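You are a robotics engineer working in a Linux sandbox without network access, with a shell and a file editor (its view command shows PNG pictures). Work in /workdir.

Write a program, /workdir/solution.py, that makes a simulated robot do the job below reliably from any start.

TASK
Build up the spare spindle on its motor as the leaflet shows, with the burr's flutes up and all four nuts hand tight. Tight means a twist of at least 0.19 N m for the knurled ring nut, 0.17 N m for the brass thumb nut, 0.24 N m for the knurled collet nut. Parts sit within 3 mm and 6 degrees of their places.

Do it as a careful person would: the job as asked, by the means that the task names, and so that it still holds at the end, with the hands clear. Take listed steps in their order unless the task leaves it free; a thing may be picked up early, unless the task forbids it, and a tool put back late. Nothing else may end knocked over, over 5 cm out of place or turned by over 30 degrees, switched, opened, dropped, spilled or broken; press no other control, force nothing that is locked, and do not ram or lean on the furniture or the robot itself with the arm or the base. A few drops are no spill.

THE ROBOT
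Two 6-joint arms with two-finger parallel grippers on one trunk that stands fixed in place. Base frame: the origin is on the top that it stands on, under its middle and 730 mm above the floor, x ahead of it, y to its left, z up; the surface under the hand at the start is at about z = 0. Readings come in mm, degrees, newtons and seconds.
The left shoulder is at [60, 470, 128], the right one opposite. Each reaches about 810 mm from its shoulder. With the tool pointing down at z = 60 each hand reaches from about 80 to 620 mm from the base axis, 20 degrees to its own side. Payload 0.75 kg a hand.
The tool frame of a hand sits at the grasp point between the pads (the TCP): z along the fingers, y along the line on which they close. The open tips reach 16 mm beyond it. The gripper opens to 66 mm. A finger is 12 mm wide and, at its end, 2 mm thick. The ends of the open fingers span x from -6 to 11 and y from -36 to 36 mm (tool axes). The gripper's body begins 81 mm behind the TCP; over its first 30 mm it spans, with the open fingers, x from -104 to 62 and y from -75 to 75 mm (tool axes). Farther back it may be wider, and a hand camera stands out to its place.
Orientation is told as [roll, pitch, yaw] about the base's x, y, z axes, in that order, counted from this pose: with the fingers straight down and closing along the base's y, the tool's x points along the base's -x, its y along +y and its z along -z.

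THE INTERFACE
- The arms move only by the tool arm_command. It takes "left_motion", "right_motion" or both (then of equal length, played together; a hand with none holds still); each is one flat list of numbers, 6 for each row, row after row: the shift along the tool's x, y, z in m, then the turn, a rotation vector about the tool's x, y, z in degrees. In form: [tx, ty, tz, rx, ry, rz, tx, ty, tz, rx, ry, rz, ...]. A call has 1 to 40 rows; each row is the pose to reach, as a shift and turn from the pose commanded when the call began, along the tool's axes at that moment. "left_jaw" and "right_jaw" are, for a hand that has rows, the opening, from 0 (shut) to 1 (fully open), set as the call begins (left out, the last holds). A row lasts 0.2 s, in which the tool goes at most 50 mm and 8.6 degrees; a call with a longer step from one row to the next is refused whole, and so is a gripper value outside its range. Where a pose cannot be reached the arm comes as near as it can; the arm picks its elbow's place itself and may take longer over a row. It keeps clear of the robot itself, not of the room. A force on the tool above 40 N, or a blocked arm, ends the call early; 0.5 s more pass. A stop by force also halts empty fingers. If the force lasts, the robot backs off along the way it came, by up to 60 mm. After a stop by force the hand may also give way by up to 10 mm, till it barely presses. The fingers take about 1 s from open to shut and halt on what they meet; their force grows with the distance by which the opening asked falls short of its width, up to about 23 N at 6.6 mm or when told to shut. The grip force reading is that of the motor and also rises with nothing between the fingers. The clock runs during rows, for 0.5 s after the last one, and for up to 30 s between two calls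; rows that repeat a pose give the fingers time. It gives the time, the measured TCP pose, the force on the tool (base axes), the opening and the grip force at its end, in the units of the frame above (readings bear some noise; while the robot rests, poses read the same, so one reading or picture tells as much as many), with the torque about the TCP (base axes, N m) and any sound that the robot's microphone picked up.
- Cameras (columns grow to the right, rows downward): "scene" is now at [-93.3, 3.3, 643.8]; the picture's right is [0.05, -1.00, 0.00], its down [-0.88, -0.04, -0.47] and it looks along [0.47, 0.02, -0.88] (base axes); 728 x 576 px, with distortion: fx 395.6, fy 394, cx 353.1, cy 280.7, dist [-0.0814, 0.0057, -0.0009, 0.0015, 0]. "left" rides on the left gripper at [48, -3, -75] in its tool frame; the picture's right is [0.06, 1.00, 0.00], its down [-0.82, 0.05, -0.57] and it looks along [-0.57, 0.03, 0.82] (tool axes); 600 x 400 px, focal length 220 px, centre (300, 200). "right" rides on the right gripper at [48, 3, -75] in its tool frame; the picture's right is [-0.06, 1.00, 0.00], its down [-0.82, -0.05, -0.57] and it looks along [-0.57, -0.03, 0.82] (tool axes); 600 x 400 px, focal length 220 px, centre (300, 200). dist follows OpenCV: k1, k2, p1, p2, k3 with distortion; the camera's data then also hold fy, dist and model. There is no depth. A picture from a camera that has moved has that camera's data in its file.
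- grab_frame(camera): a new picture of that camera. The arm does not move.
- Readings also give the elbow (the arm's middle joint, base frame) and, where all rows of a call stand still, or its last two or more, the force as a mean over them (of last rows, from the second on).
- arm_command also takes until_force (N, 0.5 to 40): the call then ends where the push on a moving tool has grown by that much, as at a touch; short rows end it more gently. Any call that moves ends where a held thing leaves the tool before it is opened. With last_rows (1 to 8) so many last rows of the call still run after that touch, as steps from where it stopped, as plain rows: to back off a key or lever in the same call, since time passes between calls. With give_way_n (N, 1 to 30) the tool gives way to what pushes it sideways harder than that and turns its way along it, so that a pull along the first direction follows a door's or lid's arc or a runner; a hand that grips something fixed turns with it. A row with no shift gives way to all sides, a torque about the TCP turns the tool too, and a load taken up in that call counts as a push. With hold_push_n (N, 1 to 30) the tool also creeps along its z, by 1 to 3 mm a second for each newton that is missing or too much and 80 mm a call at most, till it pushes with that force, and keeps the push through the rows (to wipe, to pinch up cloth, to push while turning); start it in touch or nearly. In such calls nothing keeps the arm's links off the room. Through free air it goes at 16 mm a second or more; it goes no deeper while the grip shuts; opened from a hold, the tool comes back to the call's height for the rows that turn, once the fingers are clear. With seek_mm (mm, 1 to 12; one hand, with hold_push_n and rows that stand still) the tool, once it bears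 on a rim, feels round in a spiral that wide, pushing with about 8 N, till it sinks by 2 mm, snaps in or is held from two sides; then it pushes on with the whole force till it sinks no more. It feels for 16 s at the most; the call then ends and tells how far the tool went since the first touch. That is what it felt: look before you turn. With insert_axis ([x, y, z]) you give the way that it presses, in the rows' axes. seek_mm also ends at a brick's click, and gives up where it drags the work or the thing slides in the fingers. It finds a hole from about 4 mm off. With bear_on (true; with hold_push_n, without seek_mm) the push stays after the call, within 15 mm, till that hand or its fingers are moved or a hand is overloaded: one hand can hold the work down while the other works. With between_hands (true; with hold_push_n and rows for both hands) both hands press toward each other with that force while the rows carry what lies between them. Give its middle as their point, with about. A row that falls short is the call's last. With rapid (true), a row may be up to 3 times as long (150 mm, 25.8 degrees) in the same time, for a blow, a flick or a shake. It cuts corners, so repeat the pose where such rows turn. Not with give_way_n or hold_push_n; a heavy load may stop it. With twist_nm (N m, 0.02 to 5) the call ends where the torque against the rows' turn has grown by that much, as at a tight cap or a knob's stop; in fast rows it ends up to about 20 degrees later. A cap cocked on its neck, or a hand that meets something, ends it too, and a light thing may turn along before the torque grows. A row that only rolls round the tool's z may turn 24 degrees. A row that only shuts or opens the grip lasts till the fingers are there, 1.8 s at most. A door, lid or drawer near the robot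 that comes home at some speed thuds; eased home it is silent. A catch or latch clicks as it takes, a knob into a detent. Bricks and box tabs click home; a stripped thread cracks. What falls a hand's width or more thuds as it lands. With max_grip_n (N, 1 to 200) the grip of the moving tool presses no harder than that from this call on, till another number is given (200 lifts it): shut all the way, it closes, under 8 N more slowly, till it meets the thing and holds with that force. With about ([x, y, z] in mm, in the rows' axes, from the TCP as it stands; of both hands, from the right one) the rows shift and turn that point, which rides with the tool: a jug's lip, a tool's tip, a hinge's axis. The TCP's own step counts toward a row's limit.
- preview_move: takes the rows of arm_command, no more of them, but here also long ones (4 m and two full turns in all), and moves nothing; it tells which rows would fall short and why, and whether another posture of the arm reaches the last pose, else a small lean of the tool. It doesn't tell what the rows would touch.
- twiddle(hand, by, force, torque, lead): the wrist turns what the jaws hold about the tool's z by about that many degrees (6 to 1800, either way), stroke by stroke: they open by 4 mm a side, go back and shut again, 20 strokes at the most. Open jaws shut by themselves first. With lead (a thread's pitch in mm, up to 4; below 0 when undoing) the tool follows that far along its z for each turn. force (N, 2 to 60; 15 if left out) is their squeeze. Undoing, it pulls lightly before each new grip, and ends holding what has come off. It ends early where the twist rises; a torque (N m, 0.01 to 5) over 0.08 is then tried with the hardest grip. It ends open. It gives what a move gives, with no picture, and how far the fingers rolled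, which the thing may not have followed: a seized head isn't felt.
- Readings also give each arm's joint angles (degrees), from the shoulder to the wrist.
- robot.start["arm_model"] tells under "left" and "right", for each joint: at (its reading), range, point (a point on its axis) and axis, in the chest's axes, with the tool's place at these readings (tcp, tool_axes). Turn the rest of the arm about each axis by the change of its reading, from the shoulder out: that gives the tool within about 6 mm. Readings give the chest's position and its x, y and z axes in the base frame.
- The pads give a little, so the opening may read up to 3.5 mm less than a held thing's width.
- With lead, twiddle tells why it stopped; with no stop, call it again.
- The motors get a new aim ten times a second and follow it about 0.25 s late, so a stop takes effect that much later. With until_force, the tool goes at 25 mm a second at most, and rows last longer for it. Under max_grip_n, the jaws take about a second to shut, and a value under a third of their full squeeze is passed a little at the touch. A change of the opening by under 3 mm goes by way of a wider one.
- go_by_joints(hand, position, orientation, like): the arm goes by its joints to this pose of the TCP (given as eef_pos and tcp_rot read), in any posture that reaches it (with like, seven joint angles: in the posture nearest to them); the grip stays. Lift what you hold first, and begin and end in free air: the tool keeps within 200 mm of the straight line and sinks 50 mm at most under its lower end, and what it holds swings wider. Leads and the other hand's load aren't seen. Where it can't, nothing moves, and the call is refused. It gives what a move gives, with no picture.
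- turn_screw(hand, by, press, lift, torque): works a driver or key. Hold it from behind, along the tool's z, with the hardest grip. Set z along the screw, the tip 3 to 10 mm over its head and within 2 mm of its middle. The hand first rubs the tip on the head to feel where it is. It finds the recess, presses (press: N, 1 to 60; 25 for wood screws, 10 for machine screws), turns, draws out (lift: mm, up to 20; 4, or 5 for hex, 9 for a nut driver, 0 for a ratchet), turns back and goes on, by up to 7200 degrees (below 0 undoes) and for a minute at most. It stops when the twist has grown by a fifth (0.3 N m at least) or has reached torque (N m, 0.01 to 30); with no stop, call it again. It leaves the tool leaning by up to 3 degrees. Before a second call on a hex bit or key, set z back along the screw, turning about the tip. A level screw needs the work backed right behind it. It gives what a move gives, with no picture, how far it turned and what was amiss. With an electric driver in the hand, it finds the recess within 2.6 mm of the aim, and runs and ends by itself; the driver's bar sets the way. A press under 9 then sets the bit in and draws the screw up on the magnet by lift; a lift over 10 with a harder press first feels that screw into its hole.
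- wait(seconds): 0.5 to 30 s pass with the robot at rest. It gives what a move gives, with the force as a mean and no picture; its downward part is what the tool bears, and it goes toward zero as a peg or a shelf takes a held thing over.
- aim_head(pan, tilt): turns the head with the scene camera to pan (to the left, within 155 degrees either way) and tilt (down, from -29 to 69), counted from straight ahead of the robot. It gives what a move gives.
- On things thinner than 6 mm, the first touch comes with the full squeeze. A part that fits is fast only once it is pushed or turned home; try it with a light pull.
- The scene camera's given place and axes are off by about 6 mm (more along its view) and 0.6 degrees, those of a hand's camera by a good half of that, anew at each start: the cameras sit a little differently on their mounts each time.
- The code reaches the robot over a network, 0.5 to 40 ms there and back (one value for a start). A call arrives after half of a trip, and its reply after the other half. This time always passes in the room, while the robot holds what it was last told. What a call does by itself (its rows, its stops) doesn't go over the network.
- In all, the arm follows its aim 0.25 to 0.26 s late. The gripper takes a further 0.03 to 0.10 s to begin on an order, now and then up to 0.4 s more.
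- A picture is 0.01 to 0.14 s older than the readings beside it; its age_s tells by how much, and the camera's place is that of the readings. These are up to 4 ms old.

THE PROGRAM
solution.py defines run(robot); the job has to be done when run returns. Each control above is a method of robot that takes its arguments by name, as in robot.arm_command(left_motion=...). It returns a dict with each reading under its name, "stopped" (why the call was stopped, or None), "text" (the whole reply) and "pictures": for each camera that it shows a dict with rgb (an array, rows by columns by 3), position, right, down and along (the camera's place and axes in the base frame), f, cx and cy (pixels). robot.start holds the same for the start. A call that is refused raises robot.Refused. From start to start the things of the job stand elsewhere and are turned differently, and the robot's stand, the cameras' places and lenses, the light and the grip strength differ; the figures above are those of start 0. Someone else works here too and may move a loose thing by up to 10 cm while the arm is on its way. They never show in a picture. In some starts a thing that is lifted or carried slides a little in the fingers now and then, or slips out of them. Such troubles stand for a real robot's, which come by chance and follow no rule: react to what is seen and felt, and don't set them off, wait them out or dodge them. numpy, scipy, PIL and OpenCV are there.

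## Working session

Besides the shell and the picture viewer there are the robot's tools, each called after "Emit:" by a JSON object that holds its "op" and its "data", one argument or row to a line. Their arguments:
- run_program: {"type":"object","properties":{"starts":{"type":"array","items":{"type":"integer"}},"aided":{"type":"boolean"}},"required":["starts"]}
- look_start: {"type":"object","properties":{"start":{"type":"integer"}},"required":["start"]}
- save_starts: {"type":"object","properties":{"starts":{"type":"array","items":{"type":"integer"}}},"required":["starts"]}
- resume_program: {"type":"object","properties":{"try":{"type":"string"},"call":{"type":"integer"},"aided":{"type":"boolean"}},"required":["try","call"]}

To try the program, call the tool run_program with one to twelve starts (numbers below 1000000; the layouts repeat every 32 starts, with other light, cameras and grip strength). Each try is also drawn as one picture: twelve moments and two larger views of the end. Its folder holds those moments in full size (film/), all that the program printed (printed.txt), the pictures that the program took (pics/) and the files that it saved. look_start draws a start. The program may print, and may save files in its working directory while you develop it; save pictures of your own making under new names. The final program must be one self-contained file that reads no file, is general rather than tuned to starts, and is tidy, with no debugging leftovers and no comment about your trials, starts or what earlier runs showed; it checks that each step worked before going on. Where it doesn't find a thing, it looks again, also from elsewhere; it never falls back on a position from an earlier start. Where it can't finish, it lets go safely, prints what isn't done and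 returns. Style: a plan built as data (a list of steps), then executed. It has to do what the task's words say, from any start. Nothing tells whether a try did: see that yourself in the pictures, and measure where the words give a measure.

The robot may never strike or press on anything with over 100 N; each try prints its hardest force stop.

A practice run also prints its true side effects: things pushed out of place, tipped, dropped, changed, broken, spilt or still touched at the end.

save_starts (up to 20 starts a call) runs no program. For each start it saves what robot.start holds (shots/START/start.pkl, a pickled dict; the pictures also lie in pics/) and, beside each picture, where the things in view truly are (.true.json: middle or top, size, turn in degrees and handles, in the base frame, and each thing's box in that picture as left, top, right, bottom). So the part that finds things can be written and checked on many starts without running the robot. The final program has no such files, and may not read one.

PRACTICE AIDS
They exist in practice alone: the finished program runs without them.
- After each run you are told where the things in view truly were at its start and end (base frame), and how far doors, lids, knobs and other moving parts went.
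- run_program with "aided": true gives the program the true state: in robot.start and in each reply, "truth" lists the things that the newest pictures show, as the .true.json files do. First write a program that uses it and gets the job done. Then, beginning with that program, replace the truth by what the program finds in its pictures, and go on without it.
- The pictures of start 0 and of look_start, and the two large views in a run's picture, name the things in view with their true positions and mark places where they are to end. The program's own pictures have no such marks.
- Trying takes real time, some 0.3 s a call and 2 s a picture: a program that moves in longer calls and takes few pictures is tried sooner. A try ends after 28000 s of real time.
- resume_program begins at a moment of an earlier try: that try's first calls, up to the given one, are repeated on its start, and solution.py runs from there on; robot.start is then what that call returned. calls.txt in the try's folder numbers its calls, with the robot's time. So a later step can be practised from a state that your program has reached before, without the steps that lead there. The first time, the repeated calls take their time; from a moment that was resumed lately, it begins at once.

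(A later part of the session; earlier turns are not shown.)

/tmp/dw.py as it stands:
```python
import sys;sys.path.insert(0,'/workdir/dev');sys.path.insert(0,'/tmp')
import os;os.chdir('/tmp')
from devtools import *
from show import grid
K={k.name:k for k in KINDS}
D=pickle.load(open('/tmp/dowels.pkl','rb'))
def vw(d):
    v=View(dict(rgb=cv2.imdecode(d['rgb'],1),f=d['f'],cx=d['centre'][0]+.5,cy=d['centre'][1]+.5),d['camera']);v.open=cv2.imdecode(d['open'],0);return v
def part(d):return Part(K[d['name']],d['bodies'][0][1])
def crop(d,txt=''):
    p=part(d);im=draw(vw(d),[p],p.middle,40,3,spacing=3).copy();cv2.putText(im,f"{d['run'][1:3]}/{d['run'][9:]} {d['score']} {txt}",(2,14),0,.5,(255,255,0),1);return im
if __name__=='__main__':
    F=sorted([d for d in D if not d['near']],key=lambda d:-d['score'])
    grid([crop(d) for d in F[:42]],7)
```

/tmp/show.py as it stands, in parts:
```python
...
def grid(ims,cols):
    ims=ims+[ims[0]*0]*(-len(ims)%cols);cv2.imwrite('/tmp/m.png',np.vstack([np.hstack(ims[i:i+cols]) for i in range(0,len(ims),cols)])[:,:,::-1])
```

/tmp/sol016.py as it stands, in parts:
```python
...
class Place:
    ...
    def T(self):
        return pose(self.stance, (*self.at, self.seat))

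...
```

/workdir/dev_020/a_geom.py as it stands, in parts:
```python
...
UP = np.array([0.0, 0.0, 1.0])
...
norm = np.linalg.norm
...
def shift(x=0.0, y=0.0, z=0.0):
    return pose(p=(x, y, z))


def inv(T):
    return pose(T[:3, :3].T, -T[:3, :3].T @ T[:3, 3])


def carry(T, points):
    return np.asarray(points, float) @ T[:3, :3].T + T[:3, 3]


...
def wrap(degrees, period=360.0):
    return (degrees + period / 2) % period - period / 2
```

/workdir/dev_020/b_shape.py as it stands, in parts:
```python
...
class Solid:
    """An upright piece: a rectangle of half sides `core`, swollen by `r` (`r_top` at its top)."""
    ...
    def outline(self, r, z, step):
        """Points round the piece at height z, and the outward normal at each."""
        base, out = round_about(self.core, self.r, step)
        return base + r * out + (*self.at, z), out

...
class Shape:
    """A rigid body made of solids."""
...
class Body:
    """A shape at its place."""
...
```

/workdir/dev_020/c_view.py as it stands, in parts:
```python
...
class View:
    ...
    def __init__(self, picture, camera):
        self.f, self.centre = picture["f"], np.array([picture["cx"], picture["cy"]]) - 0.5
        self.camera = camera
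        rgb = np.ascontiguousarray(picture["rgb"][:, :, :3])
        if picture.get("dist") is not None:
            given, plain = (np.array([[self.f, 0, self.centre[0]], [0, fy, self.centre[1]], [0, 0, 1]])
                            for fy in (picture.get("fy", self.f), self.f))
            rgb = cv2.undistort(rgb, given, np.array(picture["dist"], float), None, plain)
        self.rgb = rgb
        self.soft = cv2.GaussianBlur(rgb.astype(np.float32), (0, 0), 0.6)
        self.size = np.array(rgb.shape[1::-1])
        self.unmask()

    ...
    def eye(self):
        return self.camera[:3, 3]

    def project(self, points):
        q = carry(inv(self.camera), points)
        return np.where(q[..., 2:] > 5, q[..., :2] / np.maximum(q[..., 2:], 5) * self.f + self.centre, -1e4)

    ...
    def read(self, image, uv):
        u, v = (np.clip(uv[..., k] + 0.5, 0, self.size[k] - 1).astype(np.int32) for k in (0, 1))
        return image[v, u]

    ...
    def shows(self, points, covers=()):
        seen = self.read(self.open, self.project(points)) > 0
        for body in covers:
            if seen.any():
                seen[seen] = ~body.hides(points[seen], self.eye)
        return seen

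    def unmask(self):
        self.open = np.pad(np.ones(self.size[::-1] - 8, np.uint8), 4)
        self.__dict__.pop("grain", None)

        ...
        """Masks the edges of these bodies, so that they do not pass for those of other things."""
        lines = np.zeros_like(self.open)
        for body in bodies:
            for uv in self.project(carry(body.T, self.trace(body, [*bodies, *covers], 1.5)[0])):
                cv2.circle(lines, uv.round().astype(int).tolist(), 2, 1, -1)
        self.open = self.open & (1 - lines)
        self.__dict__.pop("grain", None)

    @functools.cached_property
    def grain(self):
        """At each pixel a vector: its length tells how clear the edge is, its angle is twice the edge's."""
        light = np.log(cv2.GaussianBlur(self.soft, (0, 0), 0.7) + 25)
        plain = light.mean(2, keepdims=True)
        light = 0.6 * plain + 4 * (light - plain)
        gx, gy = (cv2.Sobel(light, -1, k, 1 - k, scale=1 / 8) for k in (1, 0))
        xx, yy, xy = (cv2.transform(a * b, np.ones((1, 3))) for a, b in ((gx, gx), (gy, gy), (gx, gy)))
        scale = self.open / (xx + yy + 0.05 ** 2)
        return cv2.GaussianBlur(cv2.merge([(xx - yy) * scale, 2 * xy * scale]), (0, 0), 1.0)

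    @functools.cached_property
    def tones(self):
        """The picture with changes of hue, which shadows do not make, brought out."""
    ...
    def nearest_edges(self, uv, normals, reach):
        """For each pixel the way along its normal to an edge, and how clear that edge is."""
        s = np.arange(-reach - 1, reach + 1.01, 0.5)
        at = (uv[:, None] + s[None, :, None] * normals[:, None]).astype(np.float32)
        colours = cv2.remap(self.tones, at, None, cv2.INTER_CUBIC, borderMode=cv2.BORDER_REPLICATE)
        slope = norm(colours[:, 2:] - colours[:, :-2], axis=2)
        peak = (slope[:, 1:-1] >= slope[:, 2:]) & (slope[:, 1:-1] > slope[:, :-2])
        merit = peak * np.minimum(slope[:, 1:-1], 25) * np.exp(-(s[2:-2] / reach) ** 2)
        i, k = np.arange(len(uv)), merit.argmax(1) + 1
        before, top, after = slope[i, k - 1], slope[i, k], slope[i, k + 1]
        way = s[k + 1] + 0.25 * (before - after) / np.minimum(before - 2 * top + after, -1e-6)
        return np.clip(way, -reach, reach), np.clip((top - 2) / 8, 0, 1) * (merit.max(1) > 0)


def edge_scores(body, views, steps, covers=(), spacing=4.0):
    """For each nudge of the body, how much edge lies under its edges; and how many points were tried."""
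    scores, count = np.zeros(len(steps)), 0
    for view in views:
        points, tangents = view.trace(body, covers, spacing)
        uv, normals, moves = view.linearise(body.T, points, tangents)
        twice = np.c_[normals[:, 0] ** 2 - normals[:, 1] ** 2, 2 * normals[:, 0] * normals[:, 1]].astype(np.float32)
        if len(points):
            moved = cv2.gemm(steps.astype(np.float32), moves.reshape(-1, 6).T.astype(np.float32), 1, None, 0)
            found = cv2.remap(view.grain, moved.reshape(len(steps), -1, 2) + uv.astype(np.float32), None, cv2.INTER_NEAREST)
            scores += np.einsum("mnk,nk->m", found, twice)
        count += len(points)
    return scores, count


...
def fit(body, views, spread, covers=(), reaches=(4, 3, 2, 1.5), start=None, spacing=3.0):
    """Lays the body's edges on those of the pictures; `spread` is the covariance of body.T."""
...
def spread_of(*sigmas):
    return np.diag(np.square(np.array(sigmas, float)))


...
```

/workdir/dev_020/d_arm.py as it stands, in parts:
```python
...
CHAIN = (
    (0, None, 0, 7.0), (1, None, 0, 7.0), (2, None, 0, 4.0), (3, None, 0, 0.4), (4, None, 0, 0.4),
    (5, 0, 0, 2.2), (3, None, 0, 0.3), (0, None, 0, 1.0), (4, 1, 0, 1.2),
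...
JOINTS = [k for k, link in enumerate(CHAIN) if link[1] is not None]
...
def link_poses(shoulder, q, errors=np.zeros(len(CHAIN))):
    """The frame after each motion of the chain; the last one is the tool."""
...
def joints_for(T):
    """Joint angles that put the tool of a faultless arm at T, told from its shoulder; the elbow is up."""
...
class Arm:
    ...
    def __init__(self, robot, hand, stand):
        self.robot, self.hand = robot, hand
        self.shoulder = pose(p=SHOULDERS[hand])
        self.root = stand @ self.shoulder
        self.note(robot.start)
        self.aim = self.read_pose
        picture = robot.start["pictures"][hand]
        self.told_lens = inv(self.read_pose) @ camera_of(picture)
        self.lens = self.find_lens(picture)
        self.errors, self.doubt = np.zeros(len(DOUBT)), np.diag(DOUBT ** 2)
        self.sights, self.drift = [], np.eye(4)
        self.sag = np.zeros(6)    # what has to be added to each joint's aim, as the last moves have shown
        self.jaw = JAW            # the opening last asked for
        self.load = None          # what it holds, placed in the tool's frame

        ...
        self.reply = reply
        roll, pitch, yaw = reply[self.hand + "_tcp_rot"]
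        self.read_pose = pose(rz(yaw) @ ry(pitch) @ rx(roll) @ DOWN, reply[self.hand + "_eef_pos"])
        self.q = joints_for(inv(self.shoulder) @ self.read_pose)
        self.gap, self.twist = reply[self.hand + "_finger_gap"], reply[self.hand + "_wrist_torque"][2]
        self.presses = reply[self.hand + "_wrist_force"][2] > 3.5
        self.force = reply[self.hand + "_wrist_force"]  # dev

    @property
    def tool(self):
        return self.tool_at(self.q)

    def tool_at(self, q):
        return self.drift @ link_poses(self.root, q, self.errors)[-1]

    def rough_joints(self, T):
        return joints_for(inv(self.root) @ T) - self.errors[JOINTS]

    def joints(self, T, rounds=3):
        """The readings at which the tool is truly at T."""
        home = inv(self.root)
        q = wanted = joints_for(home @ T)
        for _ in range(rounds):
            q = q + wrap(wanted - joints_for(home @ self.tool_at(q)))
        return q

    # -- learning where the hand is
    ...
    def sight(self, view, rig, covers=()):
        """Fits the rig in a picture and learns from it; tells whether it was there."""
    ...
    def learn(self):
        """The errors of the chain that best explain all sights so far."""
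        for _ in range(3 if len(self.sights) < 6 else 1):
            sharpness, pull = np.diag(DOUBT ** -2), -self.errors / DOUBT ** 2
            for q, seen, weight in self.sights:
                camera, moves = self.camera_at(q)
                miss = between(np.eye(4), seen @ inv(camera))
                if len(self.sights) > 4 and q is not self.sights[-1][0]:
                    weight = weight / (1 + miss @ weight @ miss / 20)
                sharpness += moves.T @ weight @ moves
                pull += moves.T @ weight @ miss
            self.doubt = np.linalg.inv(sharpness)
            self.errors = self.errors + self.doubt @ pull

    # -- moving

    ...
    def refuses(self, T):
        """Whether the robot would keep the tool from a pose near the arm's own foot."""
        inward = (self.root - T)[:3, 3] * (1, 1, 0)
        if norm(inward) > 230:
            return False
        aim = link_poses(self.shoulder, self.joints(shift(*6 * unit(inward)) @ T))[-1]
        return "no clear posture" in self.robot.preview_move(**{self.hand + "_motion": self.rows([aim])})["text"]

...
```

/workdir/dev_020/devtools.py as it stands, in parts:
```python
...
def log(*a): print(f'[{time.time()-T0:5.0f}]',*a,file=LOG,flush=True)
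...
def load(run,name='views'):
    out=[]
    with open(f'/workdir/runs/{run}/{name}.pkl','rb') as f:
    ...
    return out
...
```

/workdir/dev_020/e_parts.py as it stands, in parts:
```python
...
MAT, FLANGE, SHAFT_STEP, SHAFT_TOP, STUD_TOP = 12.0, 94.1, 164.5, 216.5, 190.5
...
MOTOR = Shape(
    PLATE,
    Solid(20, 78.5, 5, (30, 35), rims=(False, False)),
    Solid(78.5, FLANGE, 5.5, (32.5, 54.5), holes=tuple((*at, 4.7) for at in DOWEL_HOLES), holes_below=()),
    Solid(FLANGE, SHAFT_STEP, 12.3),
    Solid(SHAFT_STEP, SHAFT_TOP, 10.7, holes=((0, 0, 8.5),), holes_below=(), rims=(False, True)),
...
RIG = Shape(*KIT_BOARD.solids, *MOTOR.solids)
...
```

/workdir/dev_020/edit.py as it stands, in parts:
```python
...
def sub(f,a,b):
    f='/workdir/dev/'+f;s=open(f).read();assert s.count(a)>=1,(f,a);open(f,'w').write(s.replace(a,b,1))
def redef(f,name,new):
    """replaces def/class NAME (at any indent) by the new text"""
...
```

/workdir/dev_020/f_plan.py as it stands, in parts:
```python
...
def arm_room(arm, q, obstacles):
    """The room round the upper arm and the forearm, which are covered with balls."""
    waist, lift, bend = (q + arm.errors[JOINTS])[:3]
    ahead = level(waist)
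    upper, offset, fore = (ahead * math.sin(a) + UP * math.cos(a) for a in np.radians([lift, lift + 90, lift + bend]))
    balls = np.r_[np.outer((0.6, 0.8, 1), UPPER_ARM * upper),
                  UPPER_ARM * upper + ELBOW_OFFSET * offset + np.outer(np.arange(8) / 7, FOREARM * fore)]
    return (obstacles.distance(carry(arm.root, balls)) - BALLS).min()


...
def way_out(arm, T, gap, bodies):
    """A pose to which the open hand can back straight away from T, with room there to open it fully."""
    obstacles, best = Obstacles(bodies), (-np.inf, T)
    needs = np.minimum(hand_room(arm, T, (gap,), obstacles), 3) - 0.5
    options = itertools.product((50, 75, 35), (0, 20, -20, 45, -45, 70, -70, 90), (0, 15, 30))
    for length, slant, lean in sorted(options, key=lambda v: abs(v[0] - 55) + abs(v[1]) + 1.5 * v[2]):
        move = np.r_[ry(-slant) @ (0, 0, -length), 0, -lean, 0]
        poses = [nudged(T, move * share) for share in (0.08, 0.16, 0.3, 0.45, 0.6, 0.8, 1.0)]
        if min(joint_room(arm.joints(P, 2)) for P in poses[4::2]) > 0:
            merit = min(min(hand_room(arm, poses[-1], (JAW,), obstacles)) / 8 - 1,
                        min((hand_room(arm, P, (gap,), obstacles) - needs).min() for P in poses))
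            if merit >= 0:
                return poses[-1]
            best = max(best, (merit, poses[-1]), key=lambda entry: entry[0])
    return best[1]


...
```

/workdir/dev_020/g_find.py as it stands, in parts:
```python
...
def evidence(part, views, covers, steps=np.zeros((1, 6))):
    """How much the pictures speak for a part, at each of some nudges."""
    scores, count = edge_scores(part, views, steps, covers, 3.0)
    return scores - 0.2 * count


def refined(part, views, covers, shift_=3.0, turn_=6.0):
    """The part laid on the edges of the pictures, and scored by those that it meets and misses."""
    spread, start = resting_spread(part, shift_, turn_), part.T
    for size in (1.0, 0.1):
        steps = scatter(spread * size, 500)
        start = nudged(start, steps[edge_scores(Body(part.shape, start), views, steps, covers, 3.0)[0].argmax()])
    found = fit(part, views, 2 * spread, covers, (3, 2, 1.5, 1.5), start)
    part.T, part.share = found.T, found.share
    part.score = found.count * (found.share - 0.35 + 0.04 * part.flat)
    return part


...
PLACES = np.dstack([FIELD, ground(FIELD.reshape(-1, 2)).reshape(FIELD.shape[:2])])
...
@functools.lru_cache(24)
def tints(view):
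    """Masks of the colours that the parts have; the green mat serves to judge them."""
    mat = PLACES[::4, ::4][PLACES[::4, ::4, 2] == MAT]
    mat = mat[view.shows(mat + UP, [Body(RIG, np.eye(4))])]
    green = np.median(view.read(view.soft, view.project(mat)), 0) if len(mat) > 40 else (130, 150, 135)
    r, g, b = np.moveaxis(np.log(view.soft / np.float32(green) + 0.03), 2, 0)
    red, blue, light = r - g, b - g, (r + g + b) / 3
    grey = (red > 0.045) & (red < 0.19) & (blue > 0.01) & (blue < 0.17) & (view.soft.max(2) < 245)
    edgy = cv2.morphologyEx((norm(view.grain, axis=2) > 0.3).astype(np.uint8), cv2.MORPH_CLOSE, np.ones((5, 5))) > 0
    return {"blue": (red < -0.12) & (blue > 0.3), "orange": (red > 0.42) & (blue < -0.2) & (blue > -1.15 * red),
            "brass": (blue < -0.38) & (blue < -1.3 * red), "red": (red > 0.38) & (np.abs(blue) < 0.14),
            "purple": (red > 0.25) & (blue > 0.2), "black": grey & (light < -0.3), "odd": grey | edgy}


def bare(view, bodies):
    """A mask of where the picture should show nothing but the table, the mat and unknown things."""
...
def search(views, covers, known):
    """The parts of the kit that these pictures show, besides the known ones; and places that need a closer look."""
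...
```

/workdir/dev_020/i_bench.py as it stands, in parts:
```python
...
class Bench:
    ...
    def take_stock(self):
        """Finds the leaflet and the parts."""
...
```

```bash
cd /workdir; cat > /tmp/piv.py <<'E'
import re,glob,numpy as np
for f in sorted(glob.glob('/workdir/runs/0[12][089]_start*/log.txt')):
    L=open(f).read().split('\n');kind=''
    for i,l in enumerate(L):
        if m:=re.search(r'grip ([a-z ]+) (left|right)',l):kind=m[1]
        if ' fits (' not in l:continue
        (a,sa),(b,sb)=eval(re.search(r'fits (\(.*\))',l)[1].replace(') (','),('))
        m=re.search(r'mid \[(.*?)\] ([\d.]+) (?:TRUE \[(.*?)\] tilt (\d+))?',L[i+1])
        if not m or not m[3]:continue
        t=float(m[2]);tt=int(m[4]);e=np.array(m[1].split(),float)-np.array(m[3].split(),float);won=sb>sa+.05
        if 'collet nut' not in kind and 'thumb' not in kind and 'housing' not in kind:t,tt=min(t,180-t),min(tt,180-tt)
        bad=abs(t-tt)>6 or np.linalg.norm(e)>3.5
        if bad or won and (abs(b[4])>6 or np.hypot(b[0],b[2])>3):print(f.split('/')[3].replace('_start','/'),kind[-10:],'BAD' if bad else 'ok ',sa,sb,'slide',b[0],b[2],'piv',b[4],'tilt',t,tt,e.round(0))
E
python /tmp/piv.py | cut -c1-140 | head -70; cd /workdir; timeout 500 python dev/mreplay.py 020_start108 | head -24
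```

```text
018/16 teel dowel BAD 0.67 0.77 slide -0.8 -3.1 piv -28.8 tilt 21.8 3 [2. 2. 0.]
018/16 teel dowel BAD 0.6 0.78 slide 1.1 -0.1 piv -13.8 tilt 14.9 25 [ 2.  2. -1.]
018/16 teel dowel BAD 0.72 0.7 slide 0.1 0.2 piv 0.8 tilt 4.7 36 [ 2.  1. -2.]
018/16 teel dowel BAD 0.73 0.75 slide -0.0 0.1 piv 0.3 tilt 4.8 36 [ 2.  2. -2.]
018/16 teel dowel BAD 0.68 0.68 slide -0.0 0.1 piv 0.1 tilt 0.1 39 [ 2.  2. -1.]
018/20 end shield ok  0.35 0.78 slide -0.9 0.4 piv -9.8 tilt 9.2 9 [ 0. -0.  0.]
018/23  thumb nut ok  0.5 0.69 slide 1.6 -0.1 piv -7.8 tilt 7.2 6 [-0. -1. -1.]
018/23  thumb nut BAD 0.38 0.55 slide -0.7 -0.6 piv -11.1 tilt 10.6 45 [-2.  2. -2.]
018/23  thumb nut BAD 0.67 0.67 slide 0.0 -1.2 piv -1.8 tilt 5.5 34 [-4.  0.  1.]
018/29 teel dowel ok  0.6 0.66 slide -2.2 3.3 piv 2.6 tilt 3.0 0 [-1. -2. -1.]
018/8 teel dowel BAD 0.68 0.79 slide 0.5 4.5 piv 1.1 tilt 1.0 1 [ 4. -1. -2.]
018/8 teel dowel BAD 0.48 0.47 slide -0.1 -0.2 piv 5.9 tilt 0.7 4 [ 5. -1. -1.]
018/8 teel dowel BAD 0.58 0.58 slide -0.1 -0.1 piv -0.4 tilt 1.2 5 [ 5. -2. -1.]
018/8 teel dowel BAD 0.58 0.63 slide 0.5 0.1 piv -1.5 tilt 3.4 6 [ 6. -1. -2.]
018/8 teel dowel BAD 0.55 0.55 slide 0.2 0.1 piv 0.3 tilt 0.7 9 [ 5. -0. -2.]
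018/8 teel dowel BAD 0.52 0.8 slide 1.9 -3.1 piv 1.4 tilt 1.3 10 [-1.  1.  0.]
019/10  thumb nut ok  0.41 0.84 slide 2.1 11.2 piv 1.3 tilt 1.2 1 [ 1.  1. -2.]
020/101 d ring nut BAD 0.54 0.54 slide -0.8 0.5 piv 0.1 tilt 0.7 0 [-2. -3. -0.]
020/101  thumb nut ok  0.28 0.63 slide -4.3 -1.8 piv -3.1 tilt 3.2 7 [0. 1. 2.]
020/108 teel dowel BAD 0.58 0.53 slide 0.4 1.0 piv -1.8 tilt 0.7 1 [-2. -2.  2.]
020/108 d ring nut ok  0.27 0.73 slide 1.4 3.6 piv 1.8 tilt 1.6 3 [-1.  0. -0.]
020/108 collet nut ok  0.38 0.82 slide -2.6 -1.6 piv 0.3 tilt 1.0 1 [ 1. -0. -0.]
020/16 teel dowel BAD 0.67 0.73 slide -0.5 -3.9 piv -34.1 tilt 28.8 3 [4. 2. 0.]
020/16 teel dowel BAD 0.69 0.71 slide 0.3 0.2 piv -4.2 tilt 1.0 31 [ 4.  2. -4.]
020/16 teel dowel BAD 0.7 0.76 slide 0.3 0.0 piv -3.6 tilt 3.9 31 [ 4.  2. -4.]
020/16 teel dowel BAD 0.59 0.65 slide 0.2 0.2 piv -2.0 tilt 2.1 35 [ 1.  4. -5.]
020/16 collet nut ok  0.63 0.71 slide -0.5 3.0 piv 0.9 tilt 88.6 87 [-0. -0. -1.]
020/20 end shield ok  0.39 0.76 slide -0.9 0.1 piv -7.8 tilt 7.1 7 [2. 1. 1.]
020/23  thumb nut BAD 0.69 0.75 slide -0.9 0.8 piv -1.0 tilt 1.6 1 [ 1.  2. -3.]
-- 020_start108
29 r - b 1.00 136 m 0.00 0 [0. 0. 0.] [3. 3. 2.] [0. 0.] -90.0
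31 r - b 0.96 157 m 0.66 141 [0.1 0.3 0.1] [0.7 0.4 0.6] [0. 0.] -90.0
34 l - b 0.31 315 m 0.00 0 [0. 0. 0.] [3. 3. 2.] [0. 0.] -90.0
42 l  dowel b 0.92 309 m 0.90 363 [-0.5 -0.3  0. ] [0.3 0.3 0.2] [0. 0.] -90.0
59 l - b 0.98 304 m 0.89 562 [-0.2  0.2  0.1] [0.2 0.3 0.2] [0. 0.] -90.0
62 r - b 0.96 228 m 0.81 293 [-1.4 -1.6  0.1] [0.3 0.4 0.3] [0. 0.] -90.0
64 r - b 0.99 113 m 0.75 216 [-1.2 -1.5 -0. ] [0.2 0.4 0.1] [0. 0.] -90.0
66 r - b 0.96 231 m 0.70 264 [-1.  -1.5  0.1] [0.3 0.4 0.3] [0. 0.] -90.0
72 r  dowel b 0.85 208 m 0.68 360 [-0.1 -0.  -0.1] [0.4 0.4 0.2] [0. 0.] -90.0
82 r  dowel b 0.86 226 m 0.68 360 [-0.1  0.  -0.2] [0.4 0.3 0.2] [0. 0.] -90.0
87 r  dowel b 0.85 232 m 0.68 365 [ 0.1  0.1 -0.1] [0.3 0.3 0.2] [0. 0.] -90.0
96 r  dowel b 0.84 239 m 0.67 353 [-0.1 -0.1 -0.1] [0.3 0.3 0.2] [0. 0.] -90.0
113 r - b 0.97 194 m 0.76 493 [-0.2 -0.1 -0.2] [0.3 0.3 0.2] [0. 0.] -90.0
116 l - b 0.99 187 m 0.80 74 [-0.6  1.5 -0.2] [0.7 0.9 0.9] [0. 0.] -90.0
118 l - b 0.96 220 m 0.90 246 [ 0.1  1.8 -0. ] [0.4 1.1 0.4] [0. 0.] -90.0
124 l shield b 0.95 100 m 0.75 4 [-0.4 -0.1 -0.1] [1.3 2.2 1.9] [0. 0.] -90.0
159 l - b 0.99 226 m 0.79 271 [0.5 0.9 0.2] [0.3 0.4 0.2] [0. 0.] -90.0
171 l earing b 0.95 145 m 0.77 141 [ 0.1  0.7 -0. ] [0.4 0.5 0.3] [0. 0.] -90.0
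196 l - b 0.97 181 m 0.79 381 [-0.2  0.5 -0.2] [0.3 0.4 0.2] [0. 0.] -90.0
207 l spacer b 0.96 200 m 0.72 178 [-0.2  0.6  0.3] [0.3 0.5 0.4] [0. 0.] -90.0
233 l - b 0.99 186 m 0.75 396 [-0.2  0.4 -0. ] [0.2 0.4 0.2] [0. 0.] -90.0
235 l - b 0.95 179 m 0.86 175 [-1.   1.3  0.1] [0.5 0.8 0.4] [0. 0.] -90.0
237 l - b 0.99 160 m 0.80 10 [-2.  -0.  -0.1] [0.9 3.  1.8] [0. 0.] -90.0
```

```bash
cd /workdir
sed -n 25,222p dev/b_shape.py | grep -v "^\s*$" | sed -n 1,60p; cat > /tmp/bolt.py <<'E'
from dw import *
import itertools
V=[v for v in load('020_start8')+load('020_start107') if v.tag in('inspect','near')]
for at in ((46,-56),(-46,-56),(46,56),(-46,56)):
  vs=sorted([v for v in V if v.shows(np.array([[*at,26.]]),[Body(MOTOR,np.eye(4))])[0]],key=lambda v:norm(v.eye-(*at,26)))[:4]
  for v in vs:v.unmask()
  best=[]
  for r,h in itertools.product((5,6,6.5,7,7.5),(1,2)):
    f=fit(Body(Shape(Solid(20.2,20.2+h,r,rims=(False,True))),shift(*at)),vs,spread_of(3,3,.01,.01,.01,.01),reaches=(6,4,3,2,1.5));best.append((round(f.share,2),r,h,f.T[:2,3].round(1).tolist()))
  print([round(norm(v.eye-(*at,26))) for v in vs],sorted(best)[-2:])
E
cd /tmp; python bolt.py
```

```text
class Solid:
    """An upright piece: a rectangle of half sides `core`, swollen by `r` (`r_top` at its top)."""
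    z0: float
    z1: float
    r: float
    core: tuple = (0.0, 0.0)
    at: tuple = (0.0, 0.0)
    r_top: float = None
    holes: tuple = ()        # (x, y, radius), open at the top
    holes_below: tuple = None
    lines: tuple = ()        # (z, radius) of painted rings
    rims: tuple = (True, True)
    bevel: float = 0.0       # by which the lower edges seem to stand above the foot
    def __post_init__(self):
        self.r_top = self.r if self.r_top is None else self.r_top
        self.holes_below = self.holes if self.holes_below is None else self.holes_below
    def outline(self, r, z, step):
        """Points round the piece at height z, and the outward normal at each."""
        base, out = round_about(self.core, self.r, step)
        return base + r * out + (*self.at, z), out
    def edges(self, eye, step):
        """(points, tangents) of the rims and flanks that face the eye."""
        found = []
        slope = (self.r_top - self.r) / (self.z1 - self.z0)
        faces = ((self.z0, self.r, -1, self.holes_below), (self.z1, self.r_top, 1, self.holes))
        for (z, r, way, holes), sharp in zip(faces, self.rims):
            facing = (eye[2] - z) * way > 0
            if sharp:
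                p, out = self.outline(r, z + self.bevel * (way < 0), step)
                keep = facing | (((eye - p) * (out - slope * UP)).sum(1) > 0)
                found.append((p[keep], out[keep] @ QUARTER_TURN))
            rings = [(*self.at, radius) for height, radius in self.lines if height == z and facing]
            for x, y, radius in list(holes) + rings:
                p, out = Solid(0, 1, radius, at=(x, y)).outline(radius, z + self.bevel * (way < 0), step * 0.7)
                found.append((p, out @ QUARTER_TURN))
        n = max(1, round((self.z1 - self.z0) / step))
        rise = (np.arange(n) + 0.5) / n * (self.z1 - self.z0)
        for corner in itertools.product((-1, 1), repeat=2) if any(self.core) else [(0, 0)]:
            centre = np.multiply(corner, self.core) + self.at
            to_eye = eye[:2] - centre
            cosine = (self.r + slope * (eye[2] - self.z0)) / max(norm(to_eye), 1e-6)
            for side in (-1, 1) if abs(cosine) < 0.97 else ():
                out = level(heading(to_eye) + side * np.degrees(np.arccos(cosine)))
                if (out[:2] * corner >= 0).all():
                    along = UP + slope * out
                    found.append((np.r_[centre, self.z0] + self.r * out + rise[:, None] * along, np.tile(along, (n, 1))))
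        return found
    def hull(self):
        """Points enough to draw the piece's silhouette."""
        step = max(4.0, max(*self.core, self.z1 - self.z0) / 8)
        return np.concatenate([self.outline(self.r + t * (self.r_top - self.r), self.z0 + t * (self.z1 - self.z0), step)[0]
                               for t in np.linspace(0, 1, 2 + int((self.z1 - self.z0) / 40))])
    def hides(self, points, eye, skin=0.2):
        """Which of the points this piece hides from the eye."""
        p = points - (*self.at, 0)
        d = eye - points
        d[np.abs(d) < 1e-9] = 1e-9
        r = min(self.r, self.r_top) - skin
        ends = np.array([(self.z0 + skin - p[:, 2]) / d[:, 2], (self.z1 - skin - p[:, 2]) / d[:, 2]])
[138, 138, 177, 177] [(0.78, 5, 2, [47.1, -57.7]), (0.81, 5, 1, [47.1, -57.5])]
[140, 140, 157, 157] [(0.52, 5, 2, [-47.7, -56.6]), (0.68, 5, 1, [-47.5, -55.7])]
[187, 187, 196, 196] [(0.64, 6, 2, [48.3, 57.1]), (0.67, 6, 1, [48.2, 57.4])]
[144, 144, 150, 150] [(0.53, 5, 1, [-47.1, 56.8]), (0.58, 5, 2, [-47.4, 57.0])]
```

```bash
cd /workdir/dev; cat edit.py; cat > /tmp/e1.py <<'E'
import sys;sys.path.insert(0,'/workdir/dev')
from edit import *
# arm: the foot as learnt
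sub('d_arm.py','''        self.root = stand @ self.shoulder
''','''        self.root = self.foot = stand @ self.shoulder       # where the shoulder was first taken to be, and where it is
''')
sub('d_arm.py','''        return joints_for(inv(self.root) @ T) - self.errors[JOINTS]

    def joints(self, T, rounds=3):
        """The readings at which the tool is truly at T."""
        home = inv(self.root)
        q = wanted = joints_for(home @ T)
        for _ in range(rounds):
            q = q + wrap(wanted - joints_for(home @ self.tool_at(q)))
        return q
''','''        return joints_for(inv(self.foot) @ T) - self.errors[JOINTS]

    def joints(self, T, rounds=2):
        """The readings at which the tool is truly at T."""
        q = self.rough_joints(T)
        for _ in range(rounds):
            q = self.rough_joints(link_poses(self.foot, q + self.errors[JOINTS])[-1] @ inv(self.tool_at(q)) @ T)
        return q
''')
sub('d_arm.py','''            self.errors = self.errors + self.doubt @ pull
''','''            self.errors = self.errors + self.doubt @ pull
        self.foot = link_poses(self.root, np.zeros(6), self.errors)[JOINTS[0] - 1]
''')
sub('d_arm.py','inward = (self.root - T)','inward = (self.foot - T)')
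sub('d_arm.py','(0, None, 0, 7.0), (1, None, 0, 7.0)','(0, None, 0, 9.0), (1, None, 0, 9.0)')
import re
for f in 'f_plan.py h_grip.py i_bench.py j_work.py'.split():
    s=open('/workdir/dev/'+f).read();open('/workdir/dev/'+f,'w').write(s.replace('arm.root','arm.foot'))
sub('f_plan.py','arm.joints(P, 2)','arm.joints(P, 1)')
# pictures: less memory, masked pixels cost nothing
sub('c_view.py','''        self.soft = cv2.GaussianBlur(rgb.astype(np.float32), (0, 0), 0.6)
''','')
sub('c_view.py','''    def project(self, points):''','''    @property
    def soft(self):
        return cv2.GaussianBlur(self.rgb.astype(np.float32), (0, 0), 0.6)

    def project(self, points):''')
sub('c_view.py','''    @functools.cached_property
    def tones(self):
        """The picture with changes of hue, which shadows do not make, brought out."""
        light = np.log(self.soft + 25)
        return 0.8 * self.soft.mean(2, keepdims=True) + 400 * (light - light.mean(2, keepdims=True))
''','''    @functools.lru_cache(6)
    def tones(self):
        """The picture with changes of hue, which shadows do not make, brought out."""
        soft = self.soft
        light = np.log(soft + 25)
        return 0.8 * soft.mean(2, keepdims=True) + 400 * (light - light.mean(2, keepdims=True))
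''')
sub('c_view.py','cv2.remap(self.tones,','cv2.remap(self.tones(),')
sub('c_view.py','''def edge_scores(body, views, steps, covers=(), spacing=4.0):
    """For each nudge of the body, how much edge lies under its edges; and how many points were tried."""
    scores, count = np.zeros(len(steps)), 0
''','''def edge_scores(body, views, steps, covers=(), spacing=4.0, toll=0.0):
    """For each nudge of the body, how much edge lies under its edges, less a toll for each point that is in sight."""
    scores = np.zeros(len(steps))
''')
sub('c_view.py','''            found = cv2.remap(view.grain, moved.reshape(len(steps), -1, 2) + uv.astype(np.float32), None, cv2.INTER_NEAREST)
            scores += np.einsum("mnk,nk->m", found, twice)
        count += len(points)
    return scores, count
''','''            moved = moved.reshape(len(steps), -1, 2) + uv.astype(np.float32)
            scores += np.einsum("mnk,nk->m", cv2.remap(view.grain, moved, None, cv2.INTER_NEAREST), twice)
            if toll:
                scores -= toll * cv2.remap(view.open, moved, None, cv2.INTER_NEAREST).sum(1)
    return scores
''')
for f in 'c_view.py d_arm.py g_find.py i_bench.py j_work.py'.split():
    s=open('/workdir/dev/'+f).read();open('/workdir/dev/'+f,'w').write(re.sub(r'(edge_scores\(.*?\))\[0\]\.argmax',r'\1.argmax',s))
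sub('g_find.py','''    scores, count = edge_scores(part, views, steps, covers, 3.0)
    return scores - 0.2 * count
''','''    return edge_scores(part, views, steps, covers, 3.0, 0.2)
''')
E
python /tmp/e1.py; grep -n "edge_scores\|\.soft" [a-k]_*.py | cut -c1-170; grep -n "joints(.*, [0-9])" [a-k]_*.py | cut -c1-140
```

```text
import re
def sub(f,a,b):
    f='/workdir/dev/'+f;s=open(f).read();assert s.count(a)>=1,(f,a);open(f,'w').write(s.replace(a,b,1))
def redef(f,name,new):
    """replaces def/class NAME (at any indent) by the new text"""
    f='/workdir/dev/'+f;L=open(f).read().split('\n')
    i=[k for k,l in enumerate(L) if re.match(r'\s*(def|class) '+name+r'\b',l)];assert len(i)==1,(name,i);i=i[0]
    ind=len(L[i])-len(L[i].lstrip());j=i+1
    while j<len(L) and (not L[j].strip() or len(L[j])-len(L[j].lstrip())>ind):j+=1
    while not L[j-1].strip():j-=1
    if not new:
        while L[i-1].lstrip().startswith('@'):i-=1
        while not L[i-1].strip():i-=1
    open(f,'w').write('\n'.join(L[:i]+(new.strip('\n').split('\n') if new else [])+L[j:]))
c_view.py:78:        light = np.log(cv2.GaussianBlur(self.soft, (0, 0), 0.7) + 25)
c_view.py:89:        soft = self.soft
c_view.py:126:def edge_scores(body, views, steps, covers=(), spacing=4.0, toll=0.0):
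d_arm.py:190:        start = nudged(fingers.T, steps[edge_scores(fingers, [view], steps).argmax()])
d_arm.py:233:                start = nudged(start, steps[edge_scores(Body(rig.shape, start), [view], steps, covers, 9).argmax()])
g_find.py:14:    r, g, b = np.moveaxis(view.soft, 2, 0)
g_find.py:23:            body.T = nudged(body.T, steps[edge_scores(body, [view], steps, spacing=6).argmax()])
g_find.py:33:    white, at = view.soft.min(2), np.array([190.0, 0.0, 0.0])
g_find.py:81:    return edge_scores(part, views, steps, covers, 3.0, 0.2)
g_find.py:89:        start = nudged(start, steps[edge_scores(Body(part.shape, start), views, steps, covers, 3.0).argmax()])
g_find.py:135:    green = np.median(view.read(view.soft, view.project(mat)), 0) if len(mat) > 40 else (130, 150, 135)
g_find.py:136:    r, g, b = np.moveaxis(np.log(view.soft / np.float32(green) + 0.03), 2, 0)
g_find.py:138:    grey = (red > 0.045) & (red < 0.19) & (blue > 0.01) & (blue < 0.17) & (view.soft.max(2) < 245)
i_bench.py:98:        afar = nudged(motor.T, steps[edge_scores(motor, [view], steps, covers, 6).argmax()])
f_plan.py:52:        up = arm.joints(pose(R, np.r_[T[:2, 3], height] + back * inward), 1)
f_plan.py:126:        if min(joint_room(arm.joints(P, 1)) for P in poses[4::2]) > 0:
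f_plan.py:141:        q = arm.joints(T, 1)
```

```bash
cd /workdir/dev; cat > /tmp/e2.py <<'E'
import sys;sys.path.insert(0,'/workdir/dev')
from edit import *
redef('g_find.py','tints','''
def tints(view):
    """Masks of the colours that the parts have; the green mat serves to judge them."""
    soft, mat = view.soft, PLACES[::4, ::4][PLACES[::4, ::4, 2] == MAT]
    mat = mat[view.shows(mat + UP, [Body(RIG, np.eye(4))])]
    green = np.median(view.read(soft, view.project(mat)), 0) if len(mat) > 40 else (130, 150, 135)
    r, g, b = np.moveaxis(np.log(soft / np.float32(green) + 0.03), 2, 0)
    red, blue, light = r - g, b - g, (r + g + b) / 3
    steel = (red > 0.045) & (red < 0.19) & (blue > 0.01) & (blue < 0.17)
    edgy = cv2.morphologyEx((norm(view.grain, axis=2) > 0.3).astype(np.uint8), cv2.MORPH_CLOSE, np.ones((5, 5))) > 0
    return {"blue": (red < -0.12) & (blue > 0.3), "orange": (red > 0.42) & (blue < -0.2) & (blue > -1.15 * red),
            "brass": (blue < -0.38) & (blue < -1.3 * red), "red": (red > 0.38) & (np.abs(blue) < 0.14),
            "purple": (red > 0.25) & (blue > 0.2), "black": steel & (light < -0.3), "steel": steel & (light > -0.45),
            "odd": steel & (soft.max(2) < 245) | edgy}
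''')
sub('g_find.py','''def refined(part''','''def standing_out(part, views):
    """By how much more its colour fills the part's outline than the band round it."""
    hull, tallies = carry(part.T, np.concatenate([solid.hull for solid in part.shape.solids])), np.zeros((2, 2))
    for view in views:
        grow = round(4 * view.f / norm(view.eye - part.middle))
        inside, around = (view.outline(hull, k) & view.open > 0 for k in (0, grow + 1))
        for tally, area in zip(tallies, (inside, around & ~inside)):
            tally += tints(view)[part.kind.colour][area].sum(), area.sum()
    inside, around = tallies[:, 0] / (tallies[:, 1] + 20)
    return max(0.0, inside - 2 * around)


def refined(part''')
E
python /tmp/e2.py; cat > /tmp/dw3.py <<'E'
from dw import *
R={}
for d in D:
    if d['near'] and not d['ok']:continue
    v=vw(d);p=part(d);s=standing_out(p,[v]);d['s']=s
    R.setdefault((d['name'],bool(d['ok']),'up' if p.tilt<20 else 'lying'),[]).append(round(s,2))
for k in sorted(R):print(k,len(R[k]),np.percentile(R[k],(0,10,25,50,75,90,100)).round(2))
F=sorted([d for d in D if not d['near']],key=lambda d:-d['s'])[:7]+sorted([d for d in D if d['ok'] and part(d).tilt>20],key=lambda d:d['s'])[:14]
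grid([crop(d,round(d['s'],2)) for d in F],7)
E
cd /tmp; python dw3.py
```

```text
('spring collet', False, 'lying') 2 [0. 0. 0. 0. 0. 0. 0.]
('spring collet', True, 'lying') 10 [0.36 0.37 0.41 0.45 0.53 0.64 0.7 ]
('spring collet', True, 'up') 30 [0.   0.07 0.19 0.24 0.34 0.48 0.54]
('steel dowel', False, 'lying') 77 [0.   0.   0.   0.   0.   0.   0.55]
('steel dowel', False, 'up') 16 [0.   0.   0.   0.   0.   0.62 0.65]
('steel dowel', True, 'lying') 47 [0.28 0.54 0.6  0.69 0.76 0.84 0.86]
('steel dowel', True, 'up') 59 [0.   0.   0.12 0.15 0.19 0.35 0.81]
```

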